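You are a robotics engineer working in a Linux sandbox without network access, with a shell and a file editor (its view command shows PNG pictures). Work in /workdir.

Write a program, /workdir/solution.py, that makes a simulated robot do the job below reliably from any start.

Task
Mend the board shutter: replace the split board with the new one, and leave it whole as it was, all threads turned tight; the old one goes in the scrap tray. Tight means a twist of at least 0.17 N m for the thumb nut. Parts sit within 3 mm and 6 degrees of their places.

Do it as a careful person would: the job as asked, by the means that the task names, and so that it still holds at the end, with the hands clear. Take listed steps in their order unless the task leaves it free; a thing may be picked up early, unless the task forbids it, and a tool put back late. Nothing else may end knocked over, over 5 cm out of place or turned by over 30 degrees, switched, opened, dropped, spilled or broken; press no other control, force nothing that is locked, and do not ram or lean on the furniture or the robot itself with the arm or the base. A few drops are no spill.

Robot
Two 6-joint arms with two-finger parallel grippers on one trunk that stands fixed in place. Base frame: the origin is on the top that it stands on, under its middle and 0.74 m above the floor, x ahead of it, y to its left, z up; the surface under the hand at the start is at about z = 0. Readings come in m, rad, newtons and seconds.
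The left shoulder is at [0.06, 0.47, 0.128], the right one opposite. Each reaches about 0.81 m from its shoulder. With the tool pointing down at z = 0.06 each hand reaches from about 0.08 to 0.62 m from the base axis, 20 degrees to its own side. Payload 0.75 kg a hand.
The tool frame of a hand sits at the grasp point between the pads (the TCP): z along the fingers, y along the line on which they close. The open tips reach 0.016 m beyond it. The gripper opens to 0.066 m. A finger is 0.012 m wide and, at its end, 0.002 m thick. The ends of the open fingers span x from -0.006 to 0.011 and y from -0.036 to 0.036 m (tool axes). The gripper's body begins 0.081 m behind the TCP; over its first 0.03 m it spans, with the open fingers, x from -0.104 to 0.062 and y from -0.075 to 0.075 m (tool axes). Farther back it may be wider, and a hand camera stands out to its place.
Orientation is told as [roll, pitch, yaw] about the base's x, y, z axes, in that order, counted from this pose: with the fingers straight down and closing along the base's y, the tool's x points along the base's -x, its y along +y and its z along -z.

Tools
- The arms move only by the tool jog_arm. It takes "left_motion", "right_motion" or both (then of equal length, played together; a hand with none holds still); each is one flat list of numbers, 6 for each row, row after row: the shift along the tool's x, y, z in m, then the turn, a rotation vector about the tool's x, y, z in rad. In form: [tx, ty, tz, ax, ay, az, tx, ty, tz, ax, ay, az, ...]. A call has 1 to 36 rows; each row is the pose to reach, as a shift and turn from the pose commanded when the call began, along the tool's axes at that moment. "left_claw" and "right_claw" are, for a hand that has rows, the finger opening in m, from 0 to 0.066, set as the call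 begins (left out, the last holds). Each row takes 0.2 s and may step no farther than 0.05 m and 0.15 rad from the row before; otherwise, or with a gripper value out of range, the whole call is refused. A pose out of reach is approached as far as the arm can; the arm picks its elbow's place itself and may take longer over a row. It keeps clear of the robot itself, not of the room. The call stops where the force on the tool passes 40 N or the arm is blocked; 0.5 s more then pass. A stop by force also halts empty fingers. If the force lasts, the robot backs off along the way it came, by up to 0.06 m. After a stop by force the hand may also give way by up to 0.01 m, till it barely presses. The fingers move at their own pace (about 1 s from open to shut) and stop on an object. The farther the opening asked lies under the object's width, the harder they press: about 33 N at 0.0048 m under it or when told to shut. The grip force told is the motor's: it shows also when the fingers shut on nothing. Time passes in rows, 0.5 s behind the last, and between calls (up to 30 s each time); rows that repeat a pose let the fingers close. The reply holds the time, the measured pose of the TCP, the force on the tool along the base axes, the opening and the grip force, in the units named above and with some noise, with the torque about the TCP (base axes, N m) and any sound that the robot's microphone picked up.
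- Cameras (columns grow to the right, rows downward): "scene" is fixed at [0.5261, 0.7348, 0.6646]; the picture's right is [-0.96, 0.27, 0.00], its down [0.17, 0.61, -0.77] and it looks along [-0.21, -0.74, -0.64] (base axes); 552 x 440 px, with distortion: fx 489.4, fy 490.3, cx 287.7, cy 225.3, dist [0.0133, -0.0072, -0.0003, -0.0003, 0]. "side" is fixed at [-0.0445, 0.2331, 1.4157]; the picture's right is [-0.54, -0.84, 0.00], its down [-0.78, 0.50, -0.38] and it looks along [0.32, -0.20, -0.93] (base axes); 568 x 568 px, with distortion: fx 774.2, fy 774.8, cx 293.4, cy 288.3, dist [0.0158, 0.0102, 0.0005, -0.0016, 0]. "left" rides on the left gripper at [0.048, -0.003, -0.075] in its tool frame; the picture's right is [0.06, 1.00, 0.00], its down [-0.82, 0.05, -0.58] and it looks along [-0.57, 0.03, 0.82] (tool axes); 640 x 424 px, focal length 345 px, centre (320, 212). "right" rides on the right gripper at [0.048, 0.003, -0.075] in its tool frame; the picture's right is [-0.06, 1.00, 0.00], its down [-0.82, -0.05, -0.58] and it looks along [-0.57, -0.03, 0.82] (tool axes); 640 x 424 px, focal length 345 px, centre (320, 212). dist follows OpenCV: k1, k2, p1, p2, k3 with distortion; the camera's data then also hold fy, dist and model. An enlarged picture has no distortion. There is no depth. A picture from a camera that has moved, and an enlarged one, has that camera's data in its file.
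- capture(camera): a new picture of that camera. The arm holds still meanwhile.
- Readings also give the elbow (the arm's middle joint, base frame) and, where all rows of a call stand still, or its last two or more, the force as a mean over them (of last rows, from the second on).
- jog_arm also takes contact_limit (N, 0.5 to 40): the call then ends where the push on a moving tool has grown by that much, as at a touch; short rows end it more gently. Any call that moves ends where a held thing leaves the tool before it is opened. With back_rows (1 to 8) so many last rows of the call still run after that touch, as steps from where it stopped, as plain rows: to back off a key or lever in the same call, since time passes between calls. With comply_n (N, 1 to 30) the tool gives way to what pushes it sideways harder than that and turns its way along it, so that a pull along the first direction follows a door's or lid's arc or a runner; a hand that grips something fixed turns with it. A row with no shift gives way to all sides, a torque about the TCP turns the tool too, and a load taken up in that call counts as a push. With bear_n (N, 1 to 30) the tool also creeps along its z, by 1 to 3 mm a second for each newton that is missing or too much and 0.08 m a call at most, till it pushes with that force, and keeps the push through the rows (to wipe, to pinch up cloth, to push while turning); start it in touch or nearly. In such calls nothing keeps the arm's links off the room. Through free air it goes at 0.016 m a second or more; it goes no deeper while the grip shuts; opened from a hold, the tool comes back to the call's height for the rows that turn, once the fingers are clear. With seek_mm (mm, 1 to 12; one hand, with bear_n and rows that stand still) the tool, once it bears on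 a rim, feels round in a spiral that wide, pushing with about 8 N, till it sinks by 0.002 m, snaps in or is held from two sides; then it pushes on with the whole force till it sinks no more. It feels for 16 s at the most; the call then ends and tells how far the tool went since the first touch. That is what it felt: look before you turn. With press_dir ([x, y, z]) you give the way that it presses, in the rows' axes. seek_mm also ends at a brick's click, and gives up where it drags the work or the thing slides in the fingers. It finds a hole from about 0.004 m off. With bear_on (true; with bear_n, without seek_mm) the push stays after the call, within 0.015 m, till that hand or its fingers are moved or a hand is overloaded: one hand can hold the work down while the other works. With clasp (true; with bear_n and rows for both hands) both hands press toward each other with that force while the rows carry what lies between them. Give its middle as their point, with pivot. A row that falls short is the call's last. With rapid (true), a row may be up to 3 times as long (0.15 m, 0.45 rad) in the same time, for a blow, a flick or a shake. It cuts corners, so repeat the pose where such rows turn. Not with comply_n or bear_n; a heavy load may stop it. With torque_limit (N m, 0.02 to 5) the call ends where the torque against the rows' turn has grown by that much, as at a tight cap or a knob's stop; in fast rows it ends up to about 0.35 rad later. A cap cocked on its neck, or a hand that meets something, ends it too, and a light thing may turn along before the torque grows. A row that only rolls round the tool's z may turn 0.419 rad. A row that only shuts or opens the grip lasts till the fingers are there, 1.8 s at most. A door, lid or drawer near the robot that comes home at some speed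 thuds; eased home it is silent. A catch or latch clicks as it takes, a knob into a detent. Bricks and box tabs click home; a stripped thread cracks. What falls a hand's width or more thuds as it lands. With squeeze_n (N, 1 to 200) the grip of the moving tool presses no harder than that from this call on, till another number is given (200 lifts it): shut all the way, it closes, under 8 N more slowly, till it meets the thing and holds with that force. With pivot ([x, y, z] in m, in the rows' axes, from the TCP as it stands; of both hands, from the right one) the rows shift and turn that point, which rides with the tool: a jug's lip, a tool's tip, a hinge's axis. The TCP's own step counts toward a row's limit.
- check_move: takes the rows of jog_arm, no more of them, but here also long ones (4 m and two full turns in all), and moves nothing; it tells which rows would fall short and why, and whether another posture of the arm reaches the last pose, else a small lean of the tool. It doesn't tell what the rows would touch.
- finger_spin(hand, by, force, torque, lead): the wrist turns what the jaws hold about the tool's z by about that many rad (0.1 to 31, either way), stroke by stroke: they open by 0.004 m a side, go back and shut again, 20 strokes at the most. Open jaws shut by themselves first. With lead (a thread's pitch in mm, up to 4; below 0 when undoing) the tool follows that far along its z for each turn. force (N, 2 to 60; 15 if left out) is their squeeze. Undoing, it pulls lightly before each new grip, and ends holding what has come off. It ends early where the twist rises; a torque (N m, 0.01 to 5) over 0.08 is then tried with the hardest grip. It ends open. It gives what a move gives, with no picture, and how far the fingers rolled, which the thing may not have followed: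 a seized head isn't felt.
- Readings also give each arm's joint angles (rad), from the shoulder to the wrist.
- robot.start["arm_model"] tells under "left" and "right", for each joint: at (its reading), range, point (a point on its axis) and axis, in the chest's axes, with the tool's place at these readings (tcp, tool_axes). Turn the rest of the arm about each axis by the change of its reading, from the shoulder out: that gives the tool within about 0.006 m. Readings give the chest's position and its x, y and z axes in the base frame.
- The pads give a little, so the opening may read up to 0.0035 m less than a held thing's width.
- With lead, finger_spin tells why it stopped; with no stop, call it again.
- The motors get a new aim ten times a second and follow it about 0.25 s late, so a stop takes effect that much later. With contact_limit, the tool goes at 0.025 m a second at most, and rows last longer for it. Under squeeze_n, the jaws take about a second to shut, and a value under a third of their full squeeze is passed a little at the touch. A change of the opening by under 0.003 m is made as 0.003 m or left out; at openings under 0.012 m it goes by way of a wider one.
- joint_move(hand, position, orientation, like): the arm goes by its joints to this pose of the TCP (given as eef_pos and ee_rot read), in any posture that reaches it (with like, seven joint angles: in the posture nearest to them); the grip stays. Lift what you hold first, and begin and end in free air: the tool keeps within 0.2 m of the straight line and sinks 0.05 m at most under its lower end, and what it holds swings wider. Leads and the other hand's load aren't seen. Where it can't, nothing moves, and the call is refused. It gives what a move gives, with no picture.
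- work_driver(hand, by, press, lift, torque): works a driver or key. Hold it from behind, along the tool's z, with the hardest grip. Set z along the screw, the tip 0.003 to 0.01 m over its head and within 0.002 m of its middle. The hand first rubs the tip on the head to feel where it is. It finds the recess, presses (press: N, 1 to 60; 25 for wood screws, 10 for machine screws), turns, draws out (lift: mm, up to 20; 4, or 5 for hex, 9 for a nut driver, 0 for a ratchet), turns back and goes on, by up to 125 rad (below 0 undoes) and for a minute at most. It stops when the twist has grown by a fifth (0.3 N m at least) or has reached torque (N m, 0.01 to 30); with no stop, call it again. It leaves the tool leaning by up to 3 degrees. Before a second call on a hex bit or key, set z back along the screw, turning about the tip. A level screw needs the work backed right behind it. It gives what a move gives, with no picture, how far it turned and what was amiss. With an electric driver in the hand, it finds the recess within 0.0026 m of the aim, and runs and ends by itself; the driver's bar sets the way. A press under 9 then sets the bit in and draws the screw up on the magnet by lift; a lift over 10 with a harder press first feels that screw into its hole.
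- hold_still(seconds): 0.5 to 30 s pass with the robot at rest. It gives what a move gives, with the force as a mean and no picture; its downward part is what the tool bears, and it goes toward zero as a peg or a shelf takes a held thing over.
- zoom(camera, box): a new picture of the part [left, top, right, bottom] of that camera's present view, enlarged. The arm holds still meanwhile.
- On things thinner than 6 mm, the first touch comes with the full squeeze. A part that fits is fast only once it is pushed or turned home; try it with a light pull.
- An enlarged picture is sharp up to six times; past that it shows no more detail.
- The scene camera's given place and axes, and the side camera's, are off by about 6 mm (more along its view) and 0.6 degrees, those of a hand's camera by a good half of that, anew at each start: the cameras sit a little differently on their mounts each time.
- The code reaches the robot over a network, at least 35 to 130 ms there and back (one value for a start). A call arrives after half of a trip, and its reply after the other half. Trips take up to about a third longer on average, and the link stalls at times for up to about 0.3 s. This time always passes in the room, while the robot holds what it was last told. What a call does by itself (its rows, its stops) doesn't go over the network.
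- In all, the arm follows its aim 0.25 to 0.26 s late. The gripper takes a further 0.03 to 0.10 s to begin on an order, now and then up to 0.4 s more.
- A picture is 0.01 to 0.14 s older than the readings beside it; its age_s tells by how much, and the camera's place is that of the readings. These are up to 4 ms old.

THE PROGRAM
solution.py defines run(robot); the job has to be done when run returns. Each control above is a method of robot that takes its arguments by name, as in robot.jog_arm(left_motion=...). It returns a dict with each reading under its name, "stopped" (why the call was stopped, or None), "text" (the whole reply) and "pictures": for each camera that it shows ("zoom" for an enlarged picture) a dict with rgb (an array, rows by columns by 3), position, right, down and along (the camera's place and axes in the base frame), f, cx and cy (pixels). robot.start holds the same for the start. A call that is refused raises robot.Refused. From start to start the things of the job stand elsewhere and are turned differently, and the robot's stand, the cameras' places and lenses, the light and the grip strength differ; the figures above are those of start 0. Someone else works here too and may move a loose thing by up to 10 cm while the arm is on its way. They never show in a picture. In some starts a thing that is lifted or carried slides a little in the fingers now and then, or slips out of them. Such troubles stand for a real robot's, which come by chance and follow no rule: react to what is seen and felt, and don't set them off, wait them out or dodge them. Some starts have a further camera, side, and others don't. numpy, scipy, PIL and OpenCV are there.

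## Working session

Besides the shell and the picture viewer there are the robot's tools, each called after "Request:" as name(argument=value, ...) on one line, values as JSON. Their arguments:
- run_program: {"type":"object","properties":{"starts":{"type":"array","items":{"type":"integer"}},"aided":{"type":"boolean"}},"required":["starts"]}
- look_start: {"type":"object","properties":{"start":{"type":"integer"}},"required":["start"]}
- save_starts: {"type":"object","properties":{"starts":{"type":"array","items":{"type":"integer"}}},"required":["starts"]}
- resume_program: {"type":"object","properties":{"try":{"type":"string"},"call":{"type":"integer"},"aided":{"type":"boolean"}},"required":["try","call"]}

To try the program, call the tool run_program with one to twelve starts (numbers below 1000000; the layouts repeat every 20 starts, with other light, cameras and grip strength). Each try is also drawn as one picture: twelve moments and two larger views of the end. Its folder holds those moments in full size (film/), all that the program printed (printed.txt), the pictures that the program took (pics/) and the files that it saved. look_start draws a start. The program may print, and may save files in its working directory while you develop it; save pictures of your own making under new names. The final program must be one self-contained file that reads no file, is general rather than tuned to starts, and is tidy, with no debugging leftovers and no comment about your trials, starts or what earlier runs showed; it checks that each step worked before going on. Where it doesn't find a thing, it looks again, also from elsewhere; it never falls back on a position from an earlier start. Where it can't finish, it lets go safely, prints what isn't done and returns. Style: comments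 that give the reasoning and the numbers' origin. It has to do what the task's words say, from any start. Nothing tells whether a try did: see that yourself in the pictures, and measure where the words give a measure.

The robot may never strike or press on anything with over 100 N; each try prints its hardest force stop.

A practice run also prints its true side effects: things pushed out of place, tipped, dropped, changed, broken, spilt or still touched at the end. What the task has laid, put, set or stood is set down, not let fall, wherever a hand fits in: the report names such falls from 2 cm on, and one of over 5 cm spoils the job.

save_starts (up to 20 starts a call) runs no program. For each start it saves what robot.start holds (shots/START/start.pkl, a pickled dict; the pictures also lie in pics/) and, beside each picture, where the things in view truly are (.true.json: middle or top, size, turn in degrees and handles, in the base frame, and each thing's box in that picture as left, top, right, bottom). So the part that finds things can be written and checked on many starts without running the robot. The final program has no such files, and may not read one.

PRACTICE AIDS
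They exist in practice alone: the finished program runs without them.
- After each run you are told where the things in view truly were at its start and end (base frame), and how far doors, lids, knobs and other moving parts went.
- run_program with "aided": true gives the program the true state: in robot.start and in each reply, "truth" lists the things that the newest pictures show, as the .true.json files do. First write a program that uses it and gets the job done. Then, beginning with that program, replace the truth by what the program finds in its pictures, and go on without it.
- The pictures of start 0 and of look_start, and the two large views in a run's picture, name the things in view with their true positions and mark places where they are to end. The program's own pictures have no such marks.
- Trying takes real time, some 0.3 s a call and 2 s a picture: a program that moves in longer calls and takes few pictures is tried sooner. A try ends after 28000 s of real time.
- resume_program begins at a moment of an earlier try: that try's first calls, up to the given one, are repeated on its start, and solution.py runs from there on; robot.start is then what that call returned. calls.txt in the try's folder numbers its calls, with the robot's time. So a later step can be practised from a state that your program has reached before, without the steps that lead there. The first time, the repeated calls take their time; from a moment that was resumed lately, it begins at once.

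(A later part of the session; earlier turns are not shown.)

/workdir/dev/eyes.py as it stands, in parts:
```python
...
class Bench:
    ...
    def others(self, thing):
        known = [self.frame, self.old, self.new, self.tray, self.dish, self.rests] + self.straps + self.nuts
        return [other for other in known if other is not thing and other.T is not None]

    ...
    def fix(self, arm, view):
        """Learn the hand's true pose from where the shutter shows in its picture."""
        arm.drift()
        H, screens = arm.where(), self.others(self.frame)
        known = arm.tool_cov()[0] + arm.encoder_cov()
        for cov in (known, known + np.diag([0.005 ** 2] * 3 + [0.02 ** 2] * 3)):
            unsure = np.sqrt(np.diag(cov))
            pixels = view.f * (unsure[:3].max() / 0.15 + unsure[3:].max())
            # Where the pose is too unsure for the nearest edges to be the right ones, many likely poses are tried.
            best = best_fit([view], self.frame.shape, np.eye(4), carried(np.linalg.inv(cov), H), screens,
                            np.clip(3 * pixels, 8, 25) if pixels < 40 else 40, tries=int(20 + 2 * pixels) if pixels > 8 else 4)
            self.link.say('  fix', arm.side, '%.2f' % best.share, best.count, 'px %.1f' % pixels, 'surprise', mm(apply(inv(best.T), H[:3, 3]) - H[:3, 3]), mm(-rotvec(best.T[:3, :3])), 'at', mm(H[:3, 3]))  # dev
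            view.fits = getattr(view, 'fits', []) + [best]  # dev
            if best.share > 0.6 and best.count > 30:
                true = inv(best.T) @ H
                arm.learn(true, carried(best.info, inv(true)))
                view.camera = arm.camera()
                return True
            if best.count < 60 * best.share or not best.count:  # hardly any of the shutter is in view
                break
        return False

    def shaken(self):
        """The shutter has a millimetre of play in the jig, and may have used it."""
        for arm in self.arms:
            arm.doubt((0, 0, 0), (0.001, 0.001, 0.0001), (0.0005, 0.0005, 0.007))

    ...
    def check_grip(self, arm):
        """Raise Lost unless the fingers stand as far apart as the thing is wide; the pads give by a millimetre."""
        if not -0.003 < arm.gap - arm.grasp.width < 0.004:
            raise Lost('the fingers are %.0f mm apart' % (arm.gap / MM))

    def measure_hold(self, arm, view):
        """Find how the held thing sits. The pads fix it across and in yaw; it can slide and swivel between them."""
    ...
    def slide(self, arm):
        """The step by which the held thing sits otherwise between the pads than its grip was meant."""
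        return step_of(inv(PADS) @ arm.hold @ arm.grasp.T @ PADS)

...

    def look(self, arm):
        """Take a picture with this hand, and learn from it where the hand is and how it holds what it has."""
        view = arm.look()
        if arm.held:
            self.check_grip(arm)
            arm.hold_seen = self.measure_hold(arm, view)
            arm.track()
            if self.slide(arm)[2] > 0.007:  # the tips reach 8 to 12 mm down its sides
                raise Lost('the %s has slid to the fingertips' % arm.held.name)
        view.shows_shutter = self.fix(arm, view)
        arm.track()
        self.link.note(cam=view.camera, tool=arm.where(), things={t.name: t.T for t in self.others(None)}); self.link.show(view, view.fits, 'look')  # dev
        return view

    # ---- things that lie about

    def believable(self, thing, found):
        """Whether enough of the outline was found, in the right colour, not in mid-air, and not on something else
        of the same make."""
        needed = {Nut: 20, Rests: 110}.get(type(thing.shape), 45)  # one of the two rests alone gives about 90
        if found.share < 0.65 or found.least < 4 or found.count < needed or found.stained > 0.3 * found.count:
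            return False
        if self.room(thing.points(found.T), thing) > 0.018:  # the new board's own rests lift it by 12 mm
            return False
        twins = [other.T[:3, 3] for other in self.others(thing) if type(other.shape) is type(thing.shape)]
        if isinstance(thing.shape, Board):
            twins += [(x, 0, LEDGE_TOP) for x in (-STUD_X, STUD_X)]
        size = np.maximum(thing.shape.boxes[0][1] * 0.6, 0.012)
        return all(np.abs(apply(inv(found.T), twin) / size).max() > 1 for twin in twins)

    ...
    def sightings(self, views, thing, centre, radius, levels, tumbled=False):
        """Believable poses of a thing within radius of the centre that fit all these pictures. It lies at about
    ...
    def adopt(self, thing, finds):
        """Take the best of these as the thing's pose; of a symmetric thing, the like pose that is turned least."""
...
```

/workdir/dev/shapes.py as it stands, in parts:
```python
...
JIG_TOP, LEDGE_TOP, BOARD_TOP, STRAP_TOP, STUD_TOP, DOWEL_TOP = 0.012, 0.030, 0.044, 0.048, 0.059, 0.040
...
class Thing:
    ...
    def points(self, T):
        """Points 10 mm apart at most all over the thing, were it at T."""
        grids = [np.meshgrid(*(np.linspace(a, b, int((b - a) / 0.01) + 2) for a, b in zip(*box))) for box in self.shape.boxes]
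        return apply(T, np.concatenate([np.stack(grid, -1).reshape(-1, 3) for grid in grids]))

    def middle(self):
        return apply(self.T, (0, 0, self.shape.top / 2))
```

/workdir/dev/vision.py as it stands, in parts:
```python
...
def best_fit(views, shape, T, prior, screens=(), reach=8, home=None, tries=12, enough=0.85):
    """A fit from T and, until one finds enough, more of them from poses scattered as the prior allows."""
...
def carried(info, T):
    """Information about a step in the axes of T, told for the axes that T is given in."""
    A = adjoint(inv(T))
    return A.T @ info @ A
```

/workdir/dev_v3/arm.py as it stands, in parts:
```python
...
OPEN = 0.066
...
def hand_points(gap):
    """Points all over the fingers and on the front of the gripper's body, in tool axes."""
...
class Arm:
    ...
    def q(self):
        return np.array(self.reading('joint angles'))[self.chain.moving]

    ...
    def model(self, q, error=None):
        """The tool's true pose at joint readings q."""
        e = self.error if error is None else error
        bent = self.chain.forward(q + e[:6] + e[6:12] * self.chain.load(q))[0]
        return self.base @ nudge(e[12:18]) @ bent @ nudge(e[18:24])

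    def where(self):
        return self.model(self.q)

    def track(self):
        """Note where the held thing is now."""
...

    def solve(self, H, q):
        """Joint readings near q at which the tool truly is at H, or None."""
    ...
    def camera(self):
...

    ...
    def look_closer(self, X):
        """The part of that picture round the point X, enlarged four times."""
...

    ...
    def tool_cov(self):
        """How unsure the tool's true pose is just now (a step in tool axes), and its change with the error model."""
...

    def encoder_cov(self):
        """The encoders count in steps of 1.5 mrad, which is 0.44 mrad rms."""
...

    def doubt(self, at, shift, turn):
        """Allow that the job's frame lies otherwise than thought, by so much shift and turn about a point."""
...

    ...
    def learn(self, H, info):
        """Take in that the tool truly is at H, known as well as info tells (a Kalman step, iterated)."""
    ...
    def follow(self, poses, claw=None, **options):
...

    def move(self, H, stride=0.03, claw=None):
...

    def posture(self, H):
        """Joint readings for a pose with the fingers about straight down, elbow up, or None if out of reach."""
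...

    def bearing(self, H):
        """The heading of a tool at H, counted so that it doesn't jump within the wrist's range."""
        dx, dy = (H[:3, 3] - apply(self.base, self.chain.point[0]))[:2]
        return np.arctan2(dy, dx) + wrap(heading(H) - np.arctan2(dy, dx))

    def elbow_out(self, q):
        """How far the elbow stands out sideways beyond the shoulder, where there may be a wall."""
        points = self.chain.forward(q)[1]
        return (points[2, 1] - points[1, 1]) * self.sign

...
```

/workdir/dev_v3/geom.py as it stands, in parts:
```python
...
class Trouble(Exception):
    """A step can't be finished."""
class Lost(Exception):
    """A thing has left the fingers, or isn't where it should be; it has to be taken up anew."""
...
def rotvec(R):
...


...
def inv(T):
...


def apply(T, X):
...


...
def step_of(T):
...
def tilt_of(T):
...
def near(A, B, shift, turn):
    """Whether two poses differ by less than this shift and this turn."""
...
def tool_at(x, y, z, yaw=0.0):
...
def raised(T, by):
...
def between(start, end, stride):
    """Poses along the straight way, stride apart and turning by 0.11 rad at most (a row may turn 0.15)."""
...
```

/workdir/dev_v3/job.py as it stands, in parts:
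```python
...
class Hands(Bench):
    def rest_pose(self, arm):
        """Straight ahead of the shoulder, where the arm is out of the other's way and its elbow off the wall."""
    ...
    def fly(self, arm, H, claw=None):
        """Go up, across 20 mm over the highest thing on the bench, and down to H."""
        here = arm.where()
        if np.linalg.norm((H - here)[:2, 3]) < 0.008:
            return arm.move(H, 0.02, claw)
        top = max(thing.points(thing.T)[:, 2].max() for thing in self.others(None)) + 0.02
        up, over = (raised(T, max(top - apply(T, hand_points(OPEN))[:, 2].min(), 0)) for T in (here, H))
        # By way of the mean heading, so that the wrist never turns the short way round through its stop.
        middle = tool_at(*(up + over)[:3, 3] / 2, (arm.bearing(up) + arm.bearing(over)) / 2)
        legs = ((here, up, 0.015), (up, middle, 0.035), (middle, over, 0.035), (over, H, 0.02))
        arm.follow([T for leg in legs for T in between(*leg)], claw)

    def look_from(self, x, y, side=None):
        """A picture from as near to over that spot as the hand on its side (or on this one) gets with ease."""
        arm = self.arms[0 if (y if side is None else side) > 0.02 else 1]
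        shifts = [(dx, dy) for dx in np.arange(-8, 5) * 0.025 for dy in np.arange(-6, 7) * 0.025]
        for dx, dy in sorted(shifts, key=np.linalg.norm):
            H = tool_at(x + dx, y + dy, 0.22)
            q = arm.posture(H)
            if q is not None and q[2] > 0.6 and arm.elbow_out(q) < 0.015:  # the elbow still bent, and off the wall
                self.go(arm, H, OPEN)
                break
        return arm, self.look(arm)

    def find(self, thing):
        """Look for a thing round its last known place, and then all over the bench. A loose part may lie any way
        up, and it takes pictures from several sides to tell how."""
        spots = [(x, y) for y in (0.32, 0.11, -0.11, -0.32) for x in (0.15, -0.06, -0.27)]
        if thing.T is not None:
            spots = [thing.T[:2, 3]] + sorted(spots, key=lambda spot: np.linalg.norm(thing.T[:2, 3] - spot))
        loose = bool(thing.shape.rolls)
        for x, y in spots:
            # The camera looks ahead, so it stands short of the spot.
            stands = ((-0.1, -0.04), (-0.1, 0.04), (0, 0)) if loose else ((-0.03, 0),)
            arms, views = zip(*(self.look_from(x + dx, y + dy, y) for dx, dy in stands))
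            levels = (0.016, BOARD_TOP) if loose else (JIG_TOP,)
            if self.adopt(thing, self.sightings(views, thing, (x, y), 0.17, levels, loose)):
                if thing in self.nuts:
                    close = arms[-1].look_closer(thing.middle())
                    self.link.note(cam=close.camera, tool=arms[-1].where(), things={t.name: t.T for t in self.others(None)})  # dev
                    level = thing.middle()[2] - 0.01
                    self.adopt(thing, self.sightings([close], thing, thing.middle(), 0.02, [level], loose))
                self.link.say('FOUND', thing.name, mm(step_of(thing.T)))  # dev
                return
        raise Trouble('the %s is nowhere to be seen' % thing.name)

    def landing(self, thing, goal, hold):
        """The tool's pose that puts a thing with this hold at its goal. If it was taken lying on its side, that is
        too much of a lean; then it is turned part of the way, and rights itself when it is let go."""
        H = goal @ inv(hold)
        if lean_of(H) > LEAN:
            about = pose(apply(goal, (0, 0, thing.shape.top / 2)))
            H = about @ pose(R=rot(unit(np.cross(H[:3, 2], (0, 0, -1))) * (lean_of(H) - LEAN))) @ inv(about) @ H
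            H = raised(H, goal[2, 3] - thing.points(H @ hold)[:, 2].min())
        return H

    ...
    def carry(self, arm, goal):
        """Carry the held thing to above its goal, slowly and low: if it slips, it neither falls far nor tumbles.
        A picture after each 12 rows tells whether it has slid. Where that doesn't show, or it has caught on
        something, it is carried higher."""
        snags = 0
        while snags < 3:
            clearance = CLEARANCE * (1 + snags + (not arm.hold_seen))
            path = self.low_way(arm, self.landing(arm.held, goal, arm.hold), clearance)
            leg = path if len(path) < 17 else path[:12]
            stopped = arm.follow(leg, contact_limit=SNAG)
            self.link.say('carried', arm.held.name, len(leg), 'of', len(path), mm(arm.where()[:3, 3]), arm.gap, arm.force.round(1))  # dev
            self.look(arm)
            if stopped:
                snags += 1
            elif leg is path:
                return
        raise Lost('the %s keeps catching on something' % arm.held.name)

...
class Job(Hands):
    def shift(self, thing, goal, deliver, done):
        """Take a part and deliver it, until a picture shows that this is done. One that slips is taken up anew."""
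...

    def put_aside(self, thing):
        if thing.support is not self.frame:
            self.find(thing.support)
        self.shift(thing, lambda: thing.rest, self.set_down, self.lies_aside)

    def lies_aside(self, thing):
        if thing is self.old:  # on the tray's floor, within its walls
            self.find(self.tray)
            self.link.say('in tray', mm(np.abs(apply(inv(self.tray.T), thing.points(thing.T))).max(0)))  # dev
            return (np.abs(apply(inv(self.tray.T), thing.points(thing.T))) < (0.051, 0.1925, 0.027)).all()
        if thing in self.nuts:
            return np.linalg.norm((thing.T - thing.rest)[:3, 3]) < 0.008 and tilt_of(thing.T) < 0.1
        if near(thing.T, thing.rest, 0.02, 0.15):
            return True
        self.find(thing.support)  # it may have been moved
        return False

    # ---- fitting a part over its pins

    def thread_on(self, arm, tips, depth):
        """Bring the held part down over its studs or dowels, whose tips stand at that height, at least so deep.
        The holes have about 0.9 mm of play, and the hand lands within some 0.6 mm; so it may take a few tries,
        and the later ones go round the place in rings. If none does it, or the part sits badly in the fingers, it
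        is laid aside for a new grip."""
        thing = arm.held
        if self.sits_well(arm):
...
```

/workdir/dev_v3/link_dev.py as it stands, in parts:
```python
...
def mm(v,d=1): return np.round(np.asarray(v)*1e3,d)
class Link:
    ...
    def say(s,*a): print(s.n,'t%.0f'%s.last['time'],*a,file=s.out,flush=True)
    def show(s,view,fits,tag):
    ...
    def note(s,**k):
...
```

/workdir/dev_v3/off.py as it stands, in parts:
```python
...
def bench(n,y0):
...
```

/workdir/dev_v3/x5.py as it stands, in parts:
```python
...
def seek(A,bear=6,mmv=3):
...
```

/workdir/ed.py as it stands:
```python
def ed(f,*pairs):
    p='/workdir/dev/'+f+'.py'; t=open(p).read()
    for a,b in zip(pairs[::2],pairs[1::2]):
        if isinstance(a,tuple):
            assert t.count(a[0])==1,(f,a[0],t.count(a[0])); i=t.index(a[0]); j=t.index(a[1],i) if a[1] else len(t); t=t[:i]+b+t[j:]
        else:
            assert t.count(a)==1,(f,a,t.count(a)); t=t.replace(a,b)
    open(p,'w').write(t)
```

```bash
cd /workdir; cat > /tmp/a.py <<'E'
from ed import ed
ed('job',
('''        """Go up, across 20 mm over''','''    def look_from'''),
'''        """Go up, across 20 mm over the highest thing on the bench, and down to H."""
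        here, goal = arm.where(), arm.posture(H)
        if goal is None or np.linalg.norm((H - here)[:2, 3]) < 0.008:
            return arm.move(H, 0.02, claw)
        top = max(thing.points(thing.T)[:, 2].max() for thing in self.others(None)) + 0.02
        # The joints turn evenly. So the hand swings round the shoulder instead of passing close by it, which would
        # throw the elbow out, and the wrist never turns the short way round through its stop.
        way = [arm.model(q) for q in np.linspace(arm.q, goal, 5)]
        stops = [here] + [raised(T, max(top - apply(T, hand_points(OPEN))[:, 2].min(), 0)) for T in way] + [H]
        legs = zip(stops, stops[1:], (0.015, 0.035, 0.035, 0.035, 0.035, 0.02))
        arm.follow([T for leg in legs for T in between(*leg)], claw)

''',
"            if q is not None and q[2] > 0.6 and arm.elbow_out(q) < 0.015:  # the elbow still bent, and off the wall",
"            # The elbow is neither stretched nor folded, and off the wall.\n            if q is not None and 0.6 < q[2] < 2.15 and arm.elbow_out(q) < 0.015:",
('''    def find(self, thing):''','''    def landing'''),
'''    def seek(self, thing, x, y):
        """Look for a thing round this spot, and tell whether it is there. A loose part may lie any way up, and it
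        takes pictures from several sides to tell how."""
        loose = bool(thing.shape.rolls)
        # The camera looks ahead, so it stands short of the spot.
        stands = ((-0.1, -0.04), (-0.1, 0.04), (0, 0)) if loose else ((-0.03, 0),)
        arms, views = zip(*(self.look_from(x + dx, y + dy, y) for dx, dy in stands))
        levels = (0.016, BOARD_TOP) if loose else (JIG_TOP,)
        found = self.adopt(thing, self.sightings(views, thing, (x, y), 0.17, levels, loose))
        if found and thing in self.nuts:
            close = arms[-1].look_closer(thing.middle())
            self.link.note(cam=close.camera, tool=arms[-1].where(), things={t.name: t.T for t in self.others(None)})  # dev
            self.adopt(thing, self.sightings([close], thing, thing.middle(), 0.02, [thing.middle()[2] - 0.01], loose))
        if found: self.link.say('FOUND', thing.name, mm(step_of(thing.T)))  # dev
        return found

    def find(self, thing):
        """Look for a thing round its last known place, and then all over the bench."""
        spots = [(x, y) for y in (0.32, 0.11, -0.11, -0.32) for x in (0.15, -0.06, -0.27)]
        if thing.T is not None:
            spots = [thing.T[:2, 3]] + sorted(spots, key=lambda spot: np.linalg.norm(thing.T[:2, 3] - spot))
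        if not any(self.seek(thing, *spot) for spot in spots):
            raise Trouble('no picture shows the %s' % thing.name)

''',
'''        A picture after each 12 rows tells whether it has slid. Where that doesn't show, or it has caught on
        something, it is carried higher."""''','''        A picture after each 12 rows tells whether it has slid. Where that doesn't show, or it has caught on
        something, it is carried higher."""''',
'''            self.look(arm)
            if stopped:
                snags += 1
            elif leg is path:
                return
''','''            if leg is path and not stopped:
                self.look(arm)
                return
            self.watch(arm)
            snags += bool(stopped)
''',
('''    def put_aside(self, thing):''','''    # ---- fitting a part'''),
'''    def put_aside(self, thing):
        if thing.support in (self.tray, self.dish):  # they are loose, and may have been moved
            self.find(thing.support)
        self.shift(thing, lambda: thing.rest, self.set_down, self.lies_aside)

    def lies_aside(self, thing):
        if thing in self.nuts:
            return np.linalg.norm((thing.T - thing.rest)[:3, 3]) < 0.008 and tilt_of(thing.T) < 0.1
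        if thing in self.straps and near(thing.T, thing.rest, 0.02, 0.15):
            return True
        if thing.support in (self.tray, self.dish):
            self.seek(thing.support, *thing.support.T[:2, 3])
        # The split board has to lie on the tray's floor, within its walls.
        extent = np.abs(apply(inv(self.tray.T), thing.points(thing.T)))
        self.link.say('in tray', mm(extent.max(0)))  # dev
        return thing is self.old and (extent < (0.051, 0.1925, 0.027)).all()

''')
ed('eyes',
('''    def look(self, arm):''','''    # ---- things that lie about'''),
'''    def watch(self, arm):
        """Take a picture with this hand, and learn from it how it holds what it has."""
        view = arm.look()
        self.link.note(cam=view.camera, tool=arm.where(), things={t.name: t.T for t in self.others(None)})  # dev
        if arm.held:
            self.check_grip(arm)
            arm.hold_seen = self.measure_hold(arm, view)
            arm.track()
            self.link.show(view, view.fits, 'look')  # dev
            if self.slide(arm)[2] > 0.007:  # the tips reach 8 to 12 mm down its sides
                raise Lost('the %s has slid to the fingertips' % arm.held.name)
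        return view

    def look(self, arm):
        """The same, and learn where the hand is, too."""
        view = self.watch(arm)
        view.shows_shutter = self.fix(arm, view)
        arm.track()
        self.link.note(cam=view.camera, tool=arm.where(), things={t.name: t.T for t in self.others(None)}); self.link.show(view, view.fits, 'look')  # dev
        return view

''',
('''        known = arm.tool_cov()[0] + arm.encoder_cov()''','''    def shaken'''),
'''        for slack in (0.0, 0.005):  # m; if nothing fits, the model may be farther off than it takes itself to be
            cov = arm.tool_cov()[0] + arm.encoder_cov() + np.diag([slack ** 2] * 3 + [(4 * slack) ** 2] * 3)
            unsure = np.sqrt(np.diag(cov))
            pixels = view.f * (unsure[:3].max() / 0.15 + unsure[3:].max())
            # Where the pose is too unsure for the nearest edges to be the right ones, many likely poses are tried.
            reach = np.clip(3 * pixels, 8, 25) if pixels < 40 else 40
            best = best_fit([view], self.frame.shape, np.eye(4), carried(np.linalg.inv(cov), H), screens, reach,
                            tries=int(20 + 2 * pixels) if pixels > 8 else 4)
            self.link.say('  fix', arm.side, '%.2f' % best.share, best.count, 'px %.1f' % pixels, 'surprise', mm(apply(inv(best.T), H[:3, 3]) - H[:3, 3]), mm(-rotvec(best.T[:3, :3])), 'at', mm(H[:3, 3]))  # dev
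            view.fits = getattr(view, 'fits', []) + [best]  # dev
            if best.share > (0.8 if slack else 0.68) and best.count > 30:
                true = inv(best.T) @ H
                arm.doubt(H[:3, 3], [slack / 2] * 3, [2 * slack] * 3)
                arm.learn(true, carried(best.info, inv(true)))
                view.camera = arm.camera()
                return True
            if best.count < 60 * best.share or not best.count:  # hardly any of the shutter is in view
                break
        return False

''',
'''        needed = {Nut: 20, Rests: 110}.get(type(thing.shape), 45)  # one of the two rests alone gives about 90
        if found.share < 0.65 or found.least < 4 or found.count < needed or found.stained > 0.3 * found.count:
''','''        # One of the two rests alone gives about 90 points, and their ends are narrow.
        count, least = {Nut: (20, 4), Rests: (110, 2)}.get(type(thing.shape), (45, 4))
        if found.share < 0.65 or found.least < least or found.count < count or found.stained > 0.3 * found.count:
''')
ed('arm',('''    def bearing(self, H):''','''    def elbow_out'''),'')
E
python3 - < /tmp/a.py; grep -n "bearing" dev/*.py; grep -h " fix " runs/024_*/out.txt runs/020_*/out.txt | awk '$1<12' | awk '{print $5}' | sort | uniq -c | head -30; cat dev/geom.py
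```

```text
     13 0.00
      1 0.74
      3 0.77
      1 0.85
      4 0.86
      1 0.87
      8 0.88
      1 0.89
      3 0.90
      1 0.91
      2 0.92
      1 0.93
      1 0.94
      1 0.95
      1 0.98
import numpy as np
import cv2
from scipy.spatial.transform import Rotation

MM = 0.001
DEG = np.pi / 180
DOWN = np.diag([-1.0, 1.0, -1.0])  # tool axes with the fingers straight down, closing along y


class Trouble(Exception):
    """A step can't be finished."""


class Lost(Exception):
    """A thing has left the fingers, or isn't where it should be; it has to be taken up anew."""


# ---------------------------------------------------------------- rigid poses (4 x 4 matrices)

def pose(p=(0, 0, 0), R=None):
    T = np.eye(4)
    T[:3, 3] = p
    if R is not None:
        T[:3, :3] = R
    return T


def rot(w):
    return Rotation.from_rotvec(np.array(w, float)).as_matrix()


def rotvec(R):
    return Rotation.from_matrix(R).as_rotvec()


def flat(x, y, z=0.0, yaw=0.0):
    return pose((x, y, z), rot((0, 0, yaw)))


def inv(T):
    return pose(-T[:3, :3].T @ T[:3, 3], T[:3, :3].T)


def apply(T, X):
    return np.asarray(X, float) @ T[:3, :3].T + T[:3, 3]


def nudge(v):
    """The pose of a six-number step: shift, then rotation vector."""
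    return pose(v[:3], rot(v[3:]))


def step_of(T):
    return np.r_[T[:3, 3], rotvec(T[:3, :3])]


def yaw_of(T):
    return np.arctan2(T[1, 0], T[0, 0])


def tilt_of(T):
    return np.arccos(np.clip(T[2, 2], -1, 1))


def levelled(T):
    return flat(*T[:3, 3], yaw_of(T))


def near(A, B, shift, turn):
    """Whether two poses differ by less than this shift and this turn."""
    step = step_of(inv(A) @ B)
    return np.linalg.norm(step[:3]) < shift and np.linalg.norm(step[3:]) < turn


def unit(v):
    v = np.asarray(v, float)
    return v / np.maximum(np.linalg.norm(v, axis=-1, keepdims=True), 1e-12)


def wrap(a, period=2 * np.pi):
    return (a + period / 2) % period - period / 2


def tool_at(x, y, z, yaw=0.0):
    return flat(x, y, z, yaw) @ pose(R=DOWN)


def heading(H):
    """The yaw of a tool that points down."""
    return yaw_of(H @ pose(R=DOWN))


def lean_of(H):
    """The angle between a tool's fingers and straight down."""
    return np.pi - tilt_of(H)


def raised(T, by):
    return pose((0, 0, by)) @ T


def backed(H, by):
    return H @ pose((0, 0, -by))


def between(start, end, stride):
    """Poses along the straight way, stride apart and turning by 0.11 rad at most (a row may turn 0.15)."""
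    step = step_of(inv(start) @ end)
    n = int(max(np.linalg.norm(step[:3]) / stride, np.linalg.norm(step[3:]) / 0.11)) + 1
    return [start @ nudge(step * (i + 1) / n) for i in range(n)]
```

```bash
cd /workdir; cat > /tmp/a.py <<'E'
from ed import ed
ed('arm',
('''        goals = [self.q]
        for H in poses:''','''        return self.drive(goals[1:]'''),
'''        goals = [self.q]
        for H in poses:
            goals.append(self.joints(H, goals[-1]))
''',
'''    def elbow_out(self, q):''','''    def joints(self, H, q=None):
        """Joint readings for a pose that has to be reached: near q or, without that, in the usual posture."""
        q = self.posture(H) if q is None else self.solve(H, q)
        if q is None:
            raise Trouble('the %s arm does not reach %s' % (self.side, np.round(H[:3, 3], 3)))
        return q

    def elbow_out(self, q):''',
'''        q = self.solve(H, self.q)
        if q is None:
            raise Trouble('the %s arm does not reach %s' % (self.side, np.round(H[:3, 3], 3)))
        up =''','''        q = self.joints(H, self.q)
        up =''')
ed('job',
'''        here, goal = arm.where(), arm.posture(H)
        if goal is None or np.linalg''','''        here = arm.where()
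        if np.linalg''',
'np.linspace(arm.q, goal, 5)','np.linspace(arm.q, arm.joints(H), 5)')
E
python3 - < /tmp/a.py; ./mk dev; cat > /tmp/b.py <<'E'
from dev.off import *
job=bench(0,-0.055)
for a in job.arms:
  for tgt in [(-0.37,-0.04,0.22,0),(0.17,-0.22,0.09,np.pi/2),(0.17,-0.22,0.09,-np.pi/2),(-0.071,-0.105,0.11,0),(-0.03,-0.31,0.07,0),(0.17,0.0,0.09,1.5)]:
    H=tool_at(tgt[0],tgt[1]*-a.sign+(0.11 if a.sign>0 else 0),*tgt[2:])
    q0=a.posture(job.rest_pose(a)); j=np.zeros(7); j[a.chain.moving]=q0; job.link.last[a.side+'_joint angles']=j
    out=[]
    def drive(goals,claw=None,**k): out.extend(goals)
    a.drive=drive
    try: job.fly(a,H)
    except Trouble as e: print(e); continue
    P=np.array([a.model(q)[:3,3] for q in out])
    print(a.side,tgt,len(out),'elbow max',mm(max(a.elbow_out(q) for q in out)),'z',mm(P[:,2],0).astype(int).tolist(),'xmax',mm(P[:,0].max()))
E
python3 - < /tmp/b.py
```

```text
1710 lines dev
left (-0.37, -0.04, 0.22, 0) 20 elbow max 26.6 z [200, 204, 208, 212, 216, 218, 220, 222, 224, 224, 225, 225, 225, 226, 224, 223, 222, 221, 220, 220] xmax -24.5
left (0.17, -0.22, 0.09, 1.5707963267948966) 18 elbow max 12.2 z [200, 198, 197, 195, 194, 188, 183, 178, 173, 164, 156, 147, 138, 129, 119, 110, 100, 90] xmax 170.0
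left (0.17, -0.22, 0.09, -1.5707963267948966) 18 elbow max 12.2 z [200, 198, 197, 195, 194, 188, 183, 178, 173, 164, 156, 147, 138, 129, 119, 110, 100, 90] xmax 170.0
left (-0.071, -0.105, 0.11, 0) 13 elbow max 18.1 z [200, 193, 185, 178, 172, 165, 157, 148, 140, 130, 120, 110, 110] xmax -5.0
left (-0.03, -0.31, 0.07, 0) 10 elbow max 16.0 z [200, 184, 167, 151, 134, 118, 101, 100, 85, 70] xmax -18.4
the left arm does not reach [0.17 0.11 0.1 ]
right (-0.37, -0.04, 0.22, 0) 20 elbow max 26.8 z [200, 204, 208, 212, 216, 218, 220, 222, 224, 224, 225, 225, 225, 226, 225, 223, 222, 221, 220, 220] xmax -24.4
right (0.17, -0.22, 0.09, 1.5707963267948966) 18 elbow max 12.4 z [200, 198, 197, 195, 194, 188, 183, 178, 173, 164, 156, 147, 138, 129, 119, 110, 100, 90] xmax 170.0
right (0.17, -0.22, 0.09, -1.5707963267948966) 18 elbow max 12.4 z [200, 198, 197, 195, 194, 188, 183, 178, 173, 164, 156, 147, 138, 129, 119, 110, 100, 90] xmax 170.0
right (-0.071, -0.105, 0.11, 0) 13 elbow max 18.3 z [200, 193, 185, 179, 172, 165, 157, 148, 140, 130, 120, 110, 110] xmax -4.9
right (-0.03, -0.31, 0.07, 0) 10 elbow max 16.2 z [200, 184, 167, 151, 134, 118, 101, 100, 85, 70] xmax -18.4
the right arm does not reach [ 0.17 -0.    0.1 ]
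```

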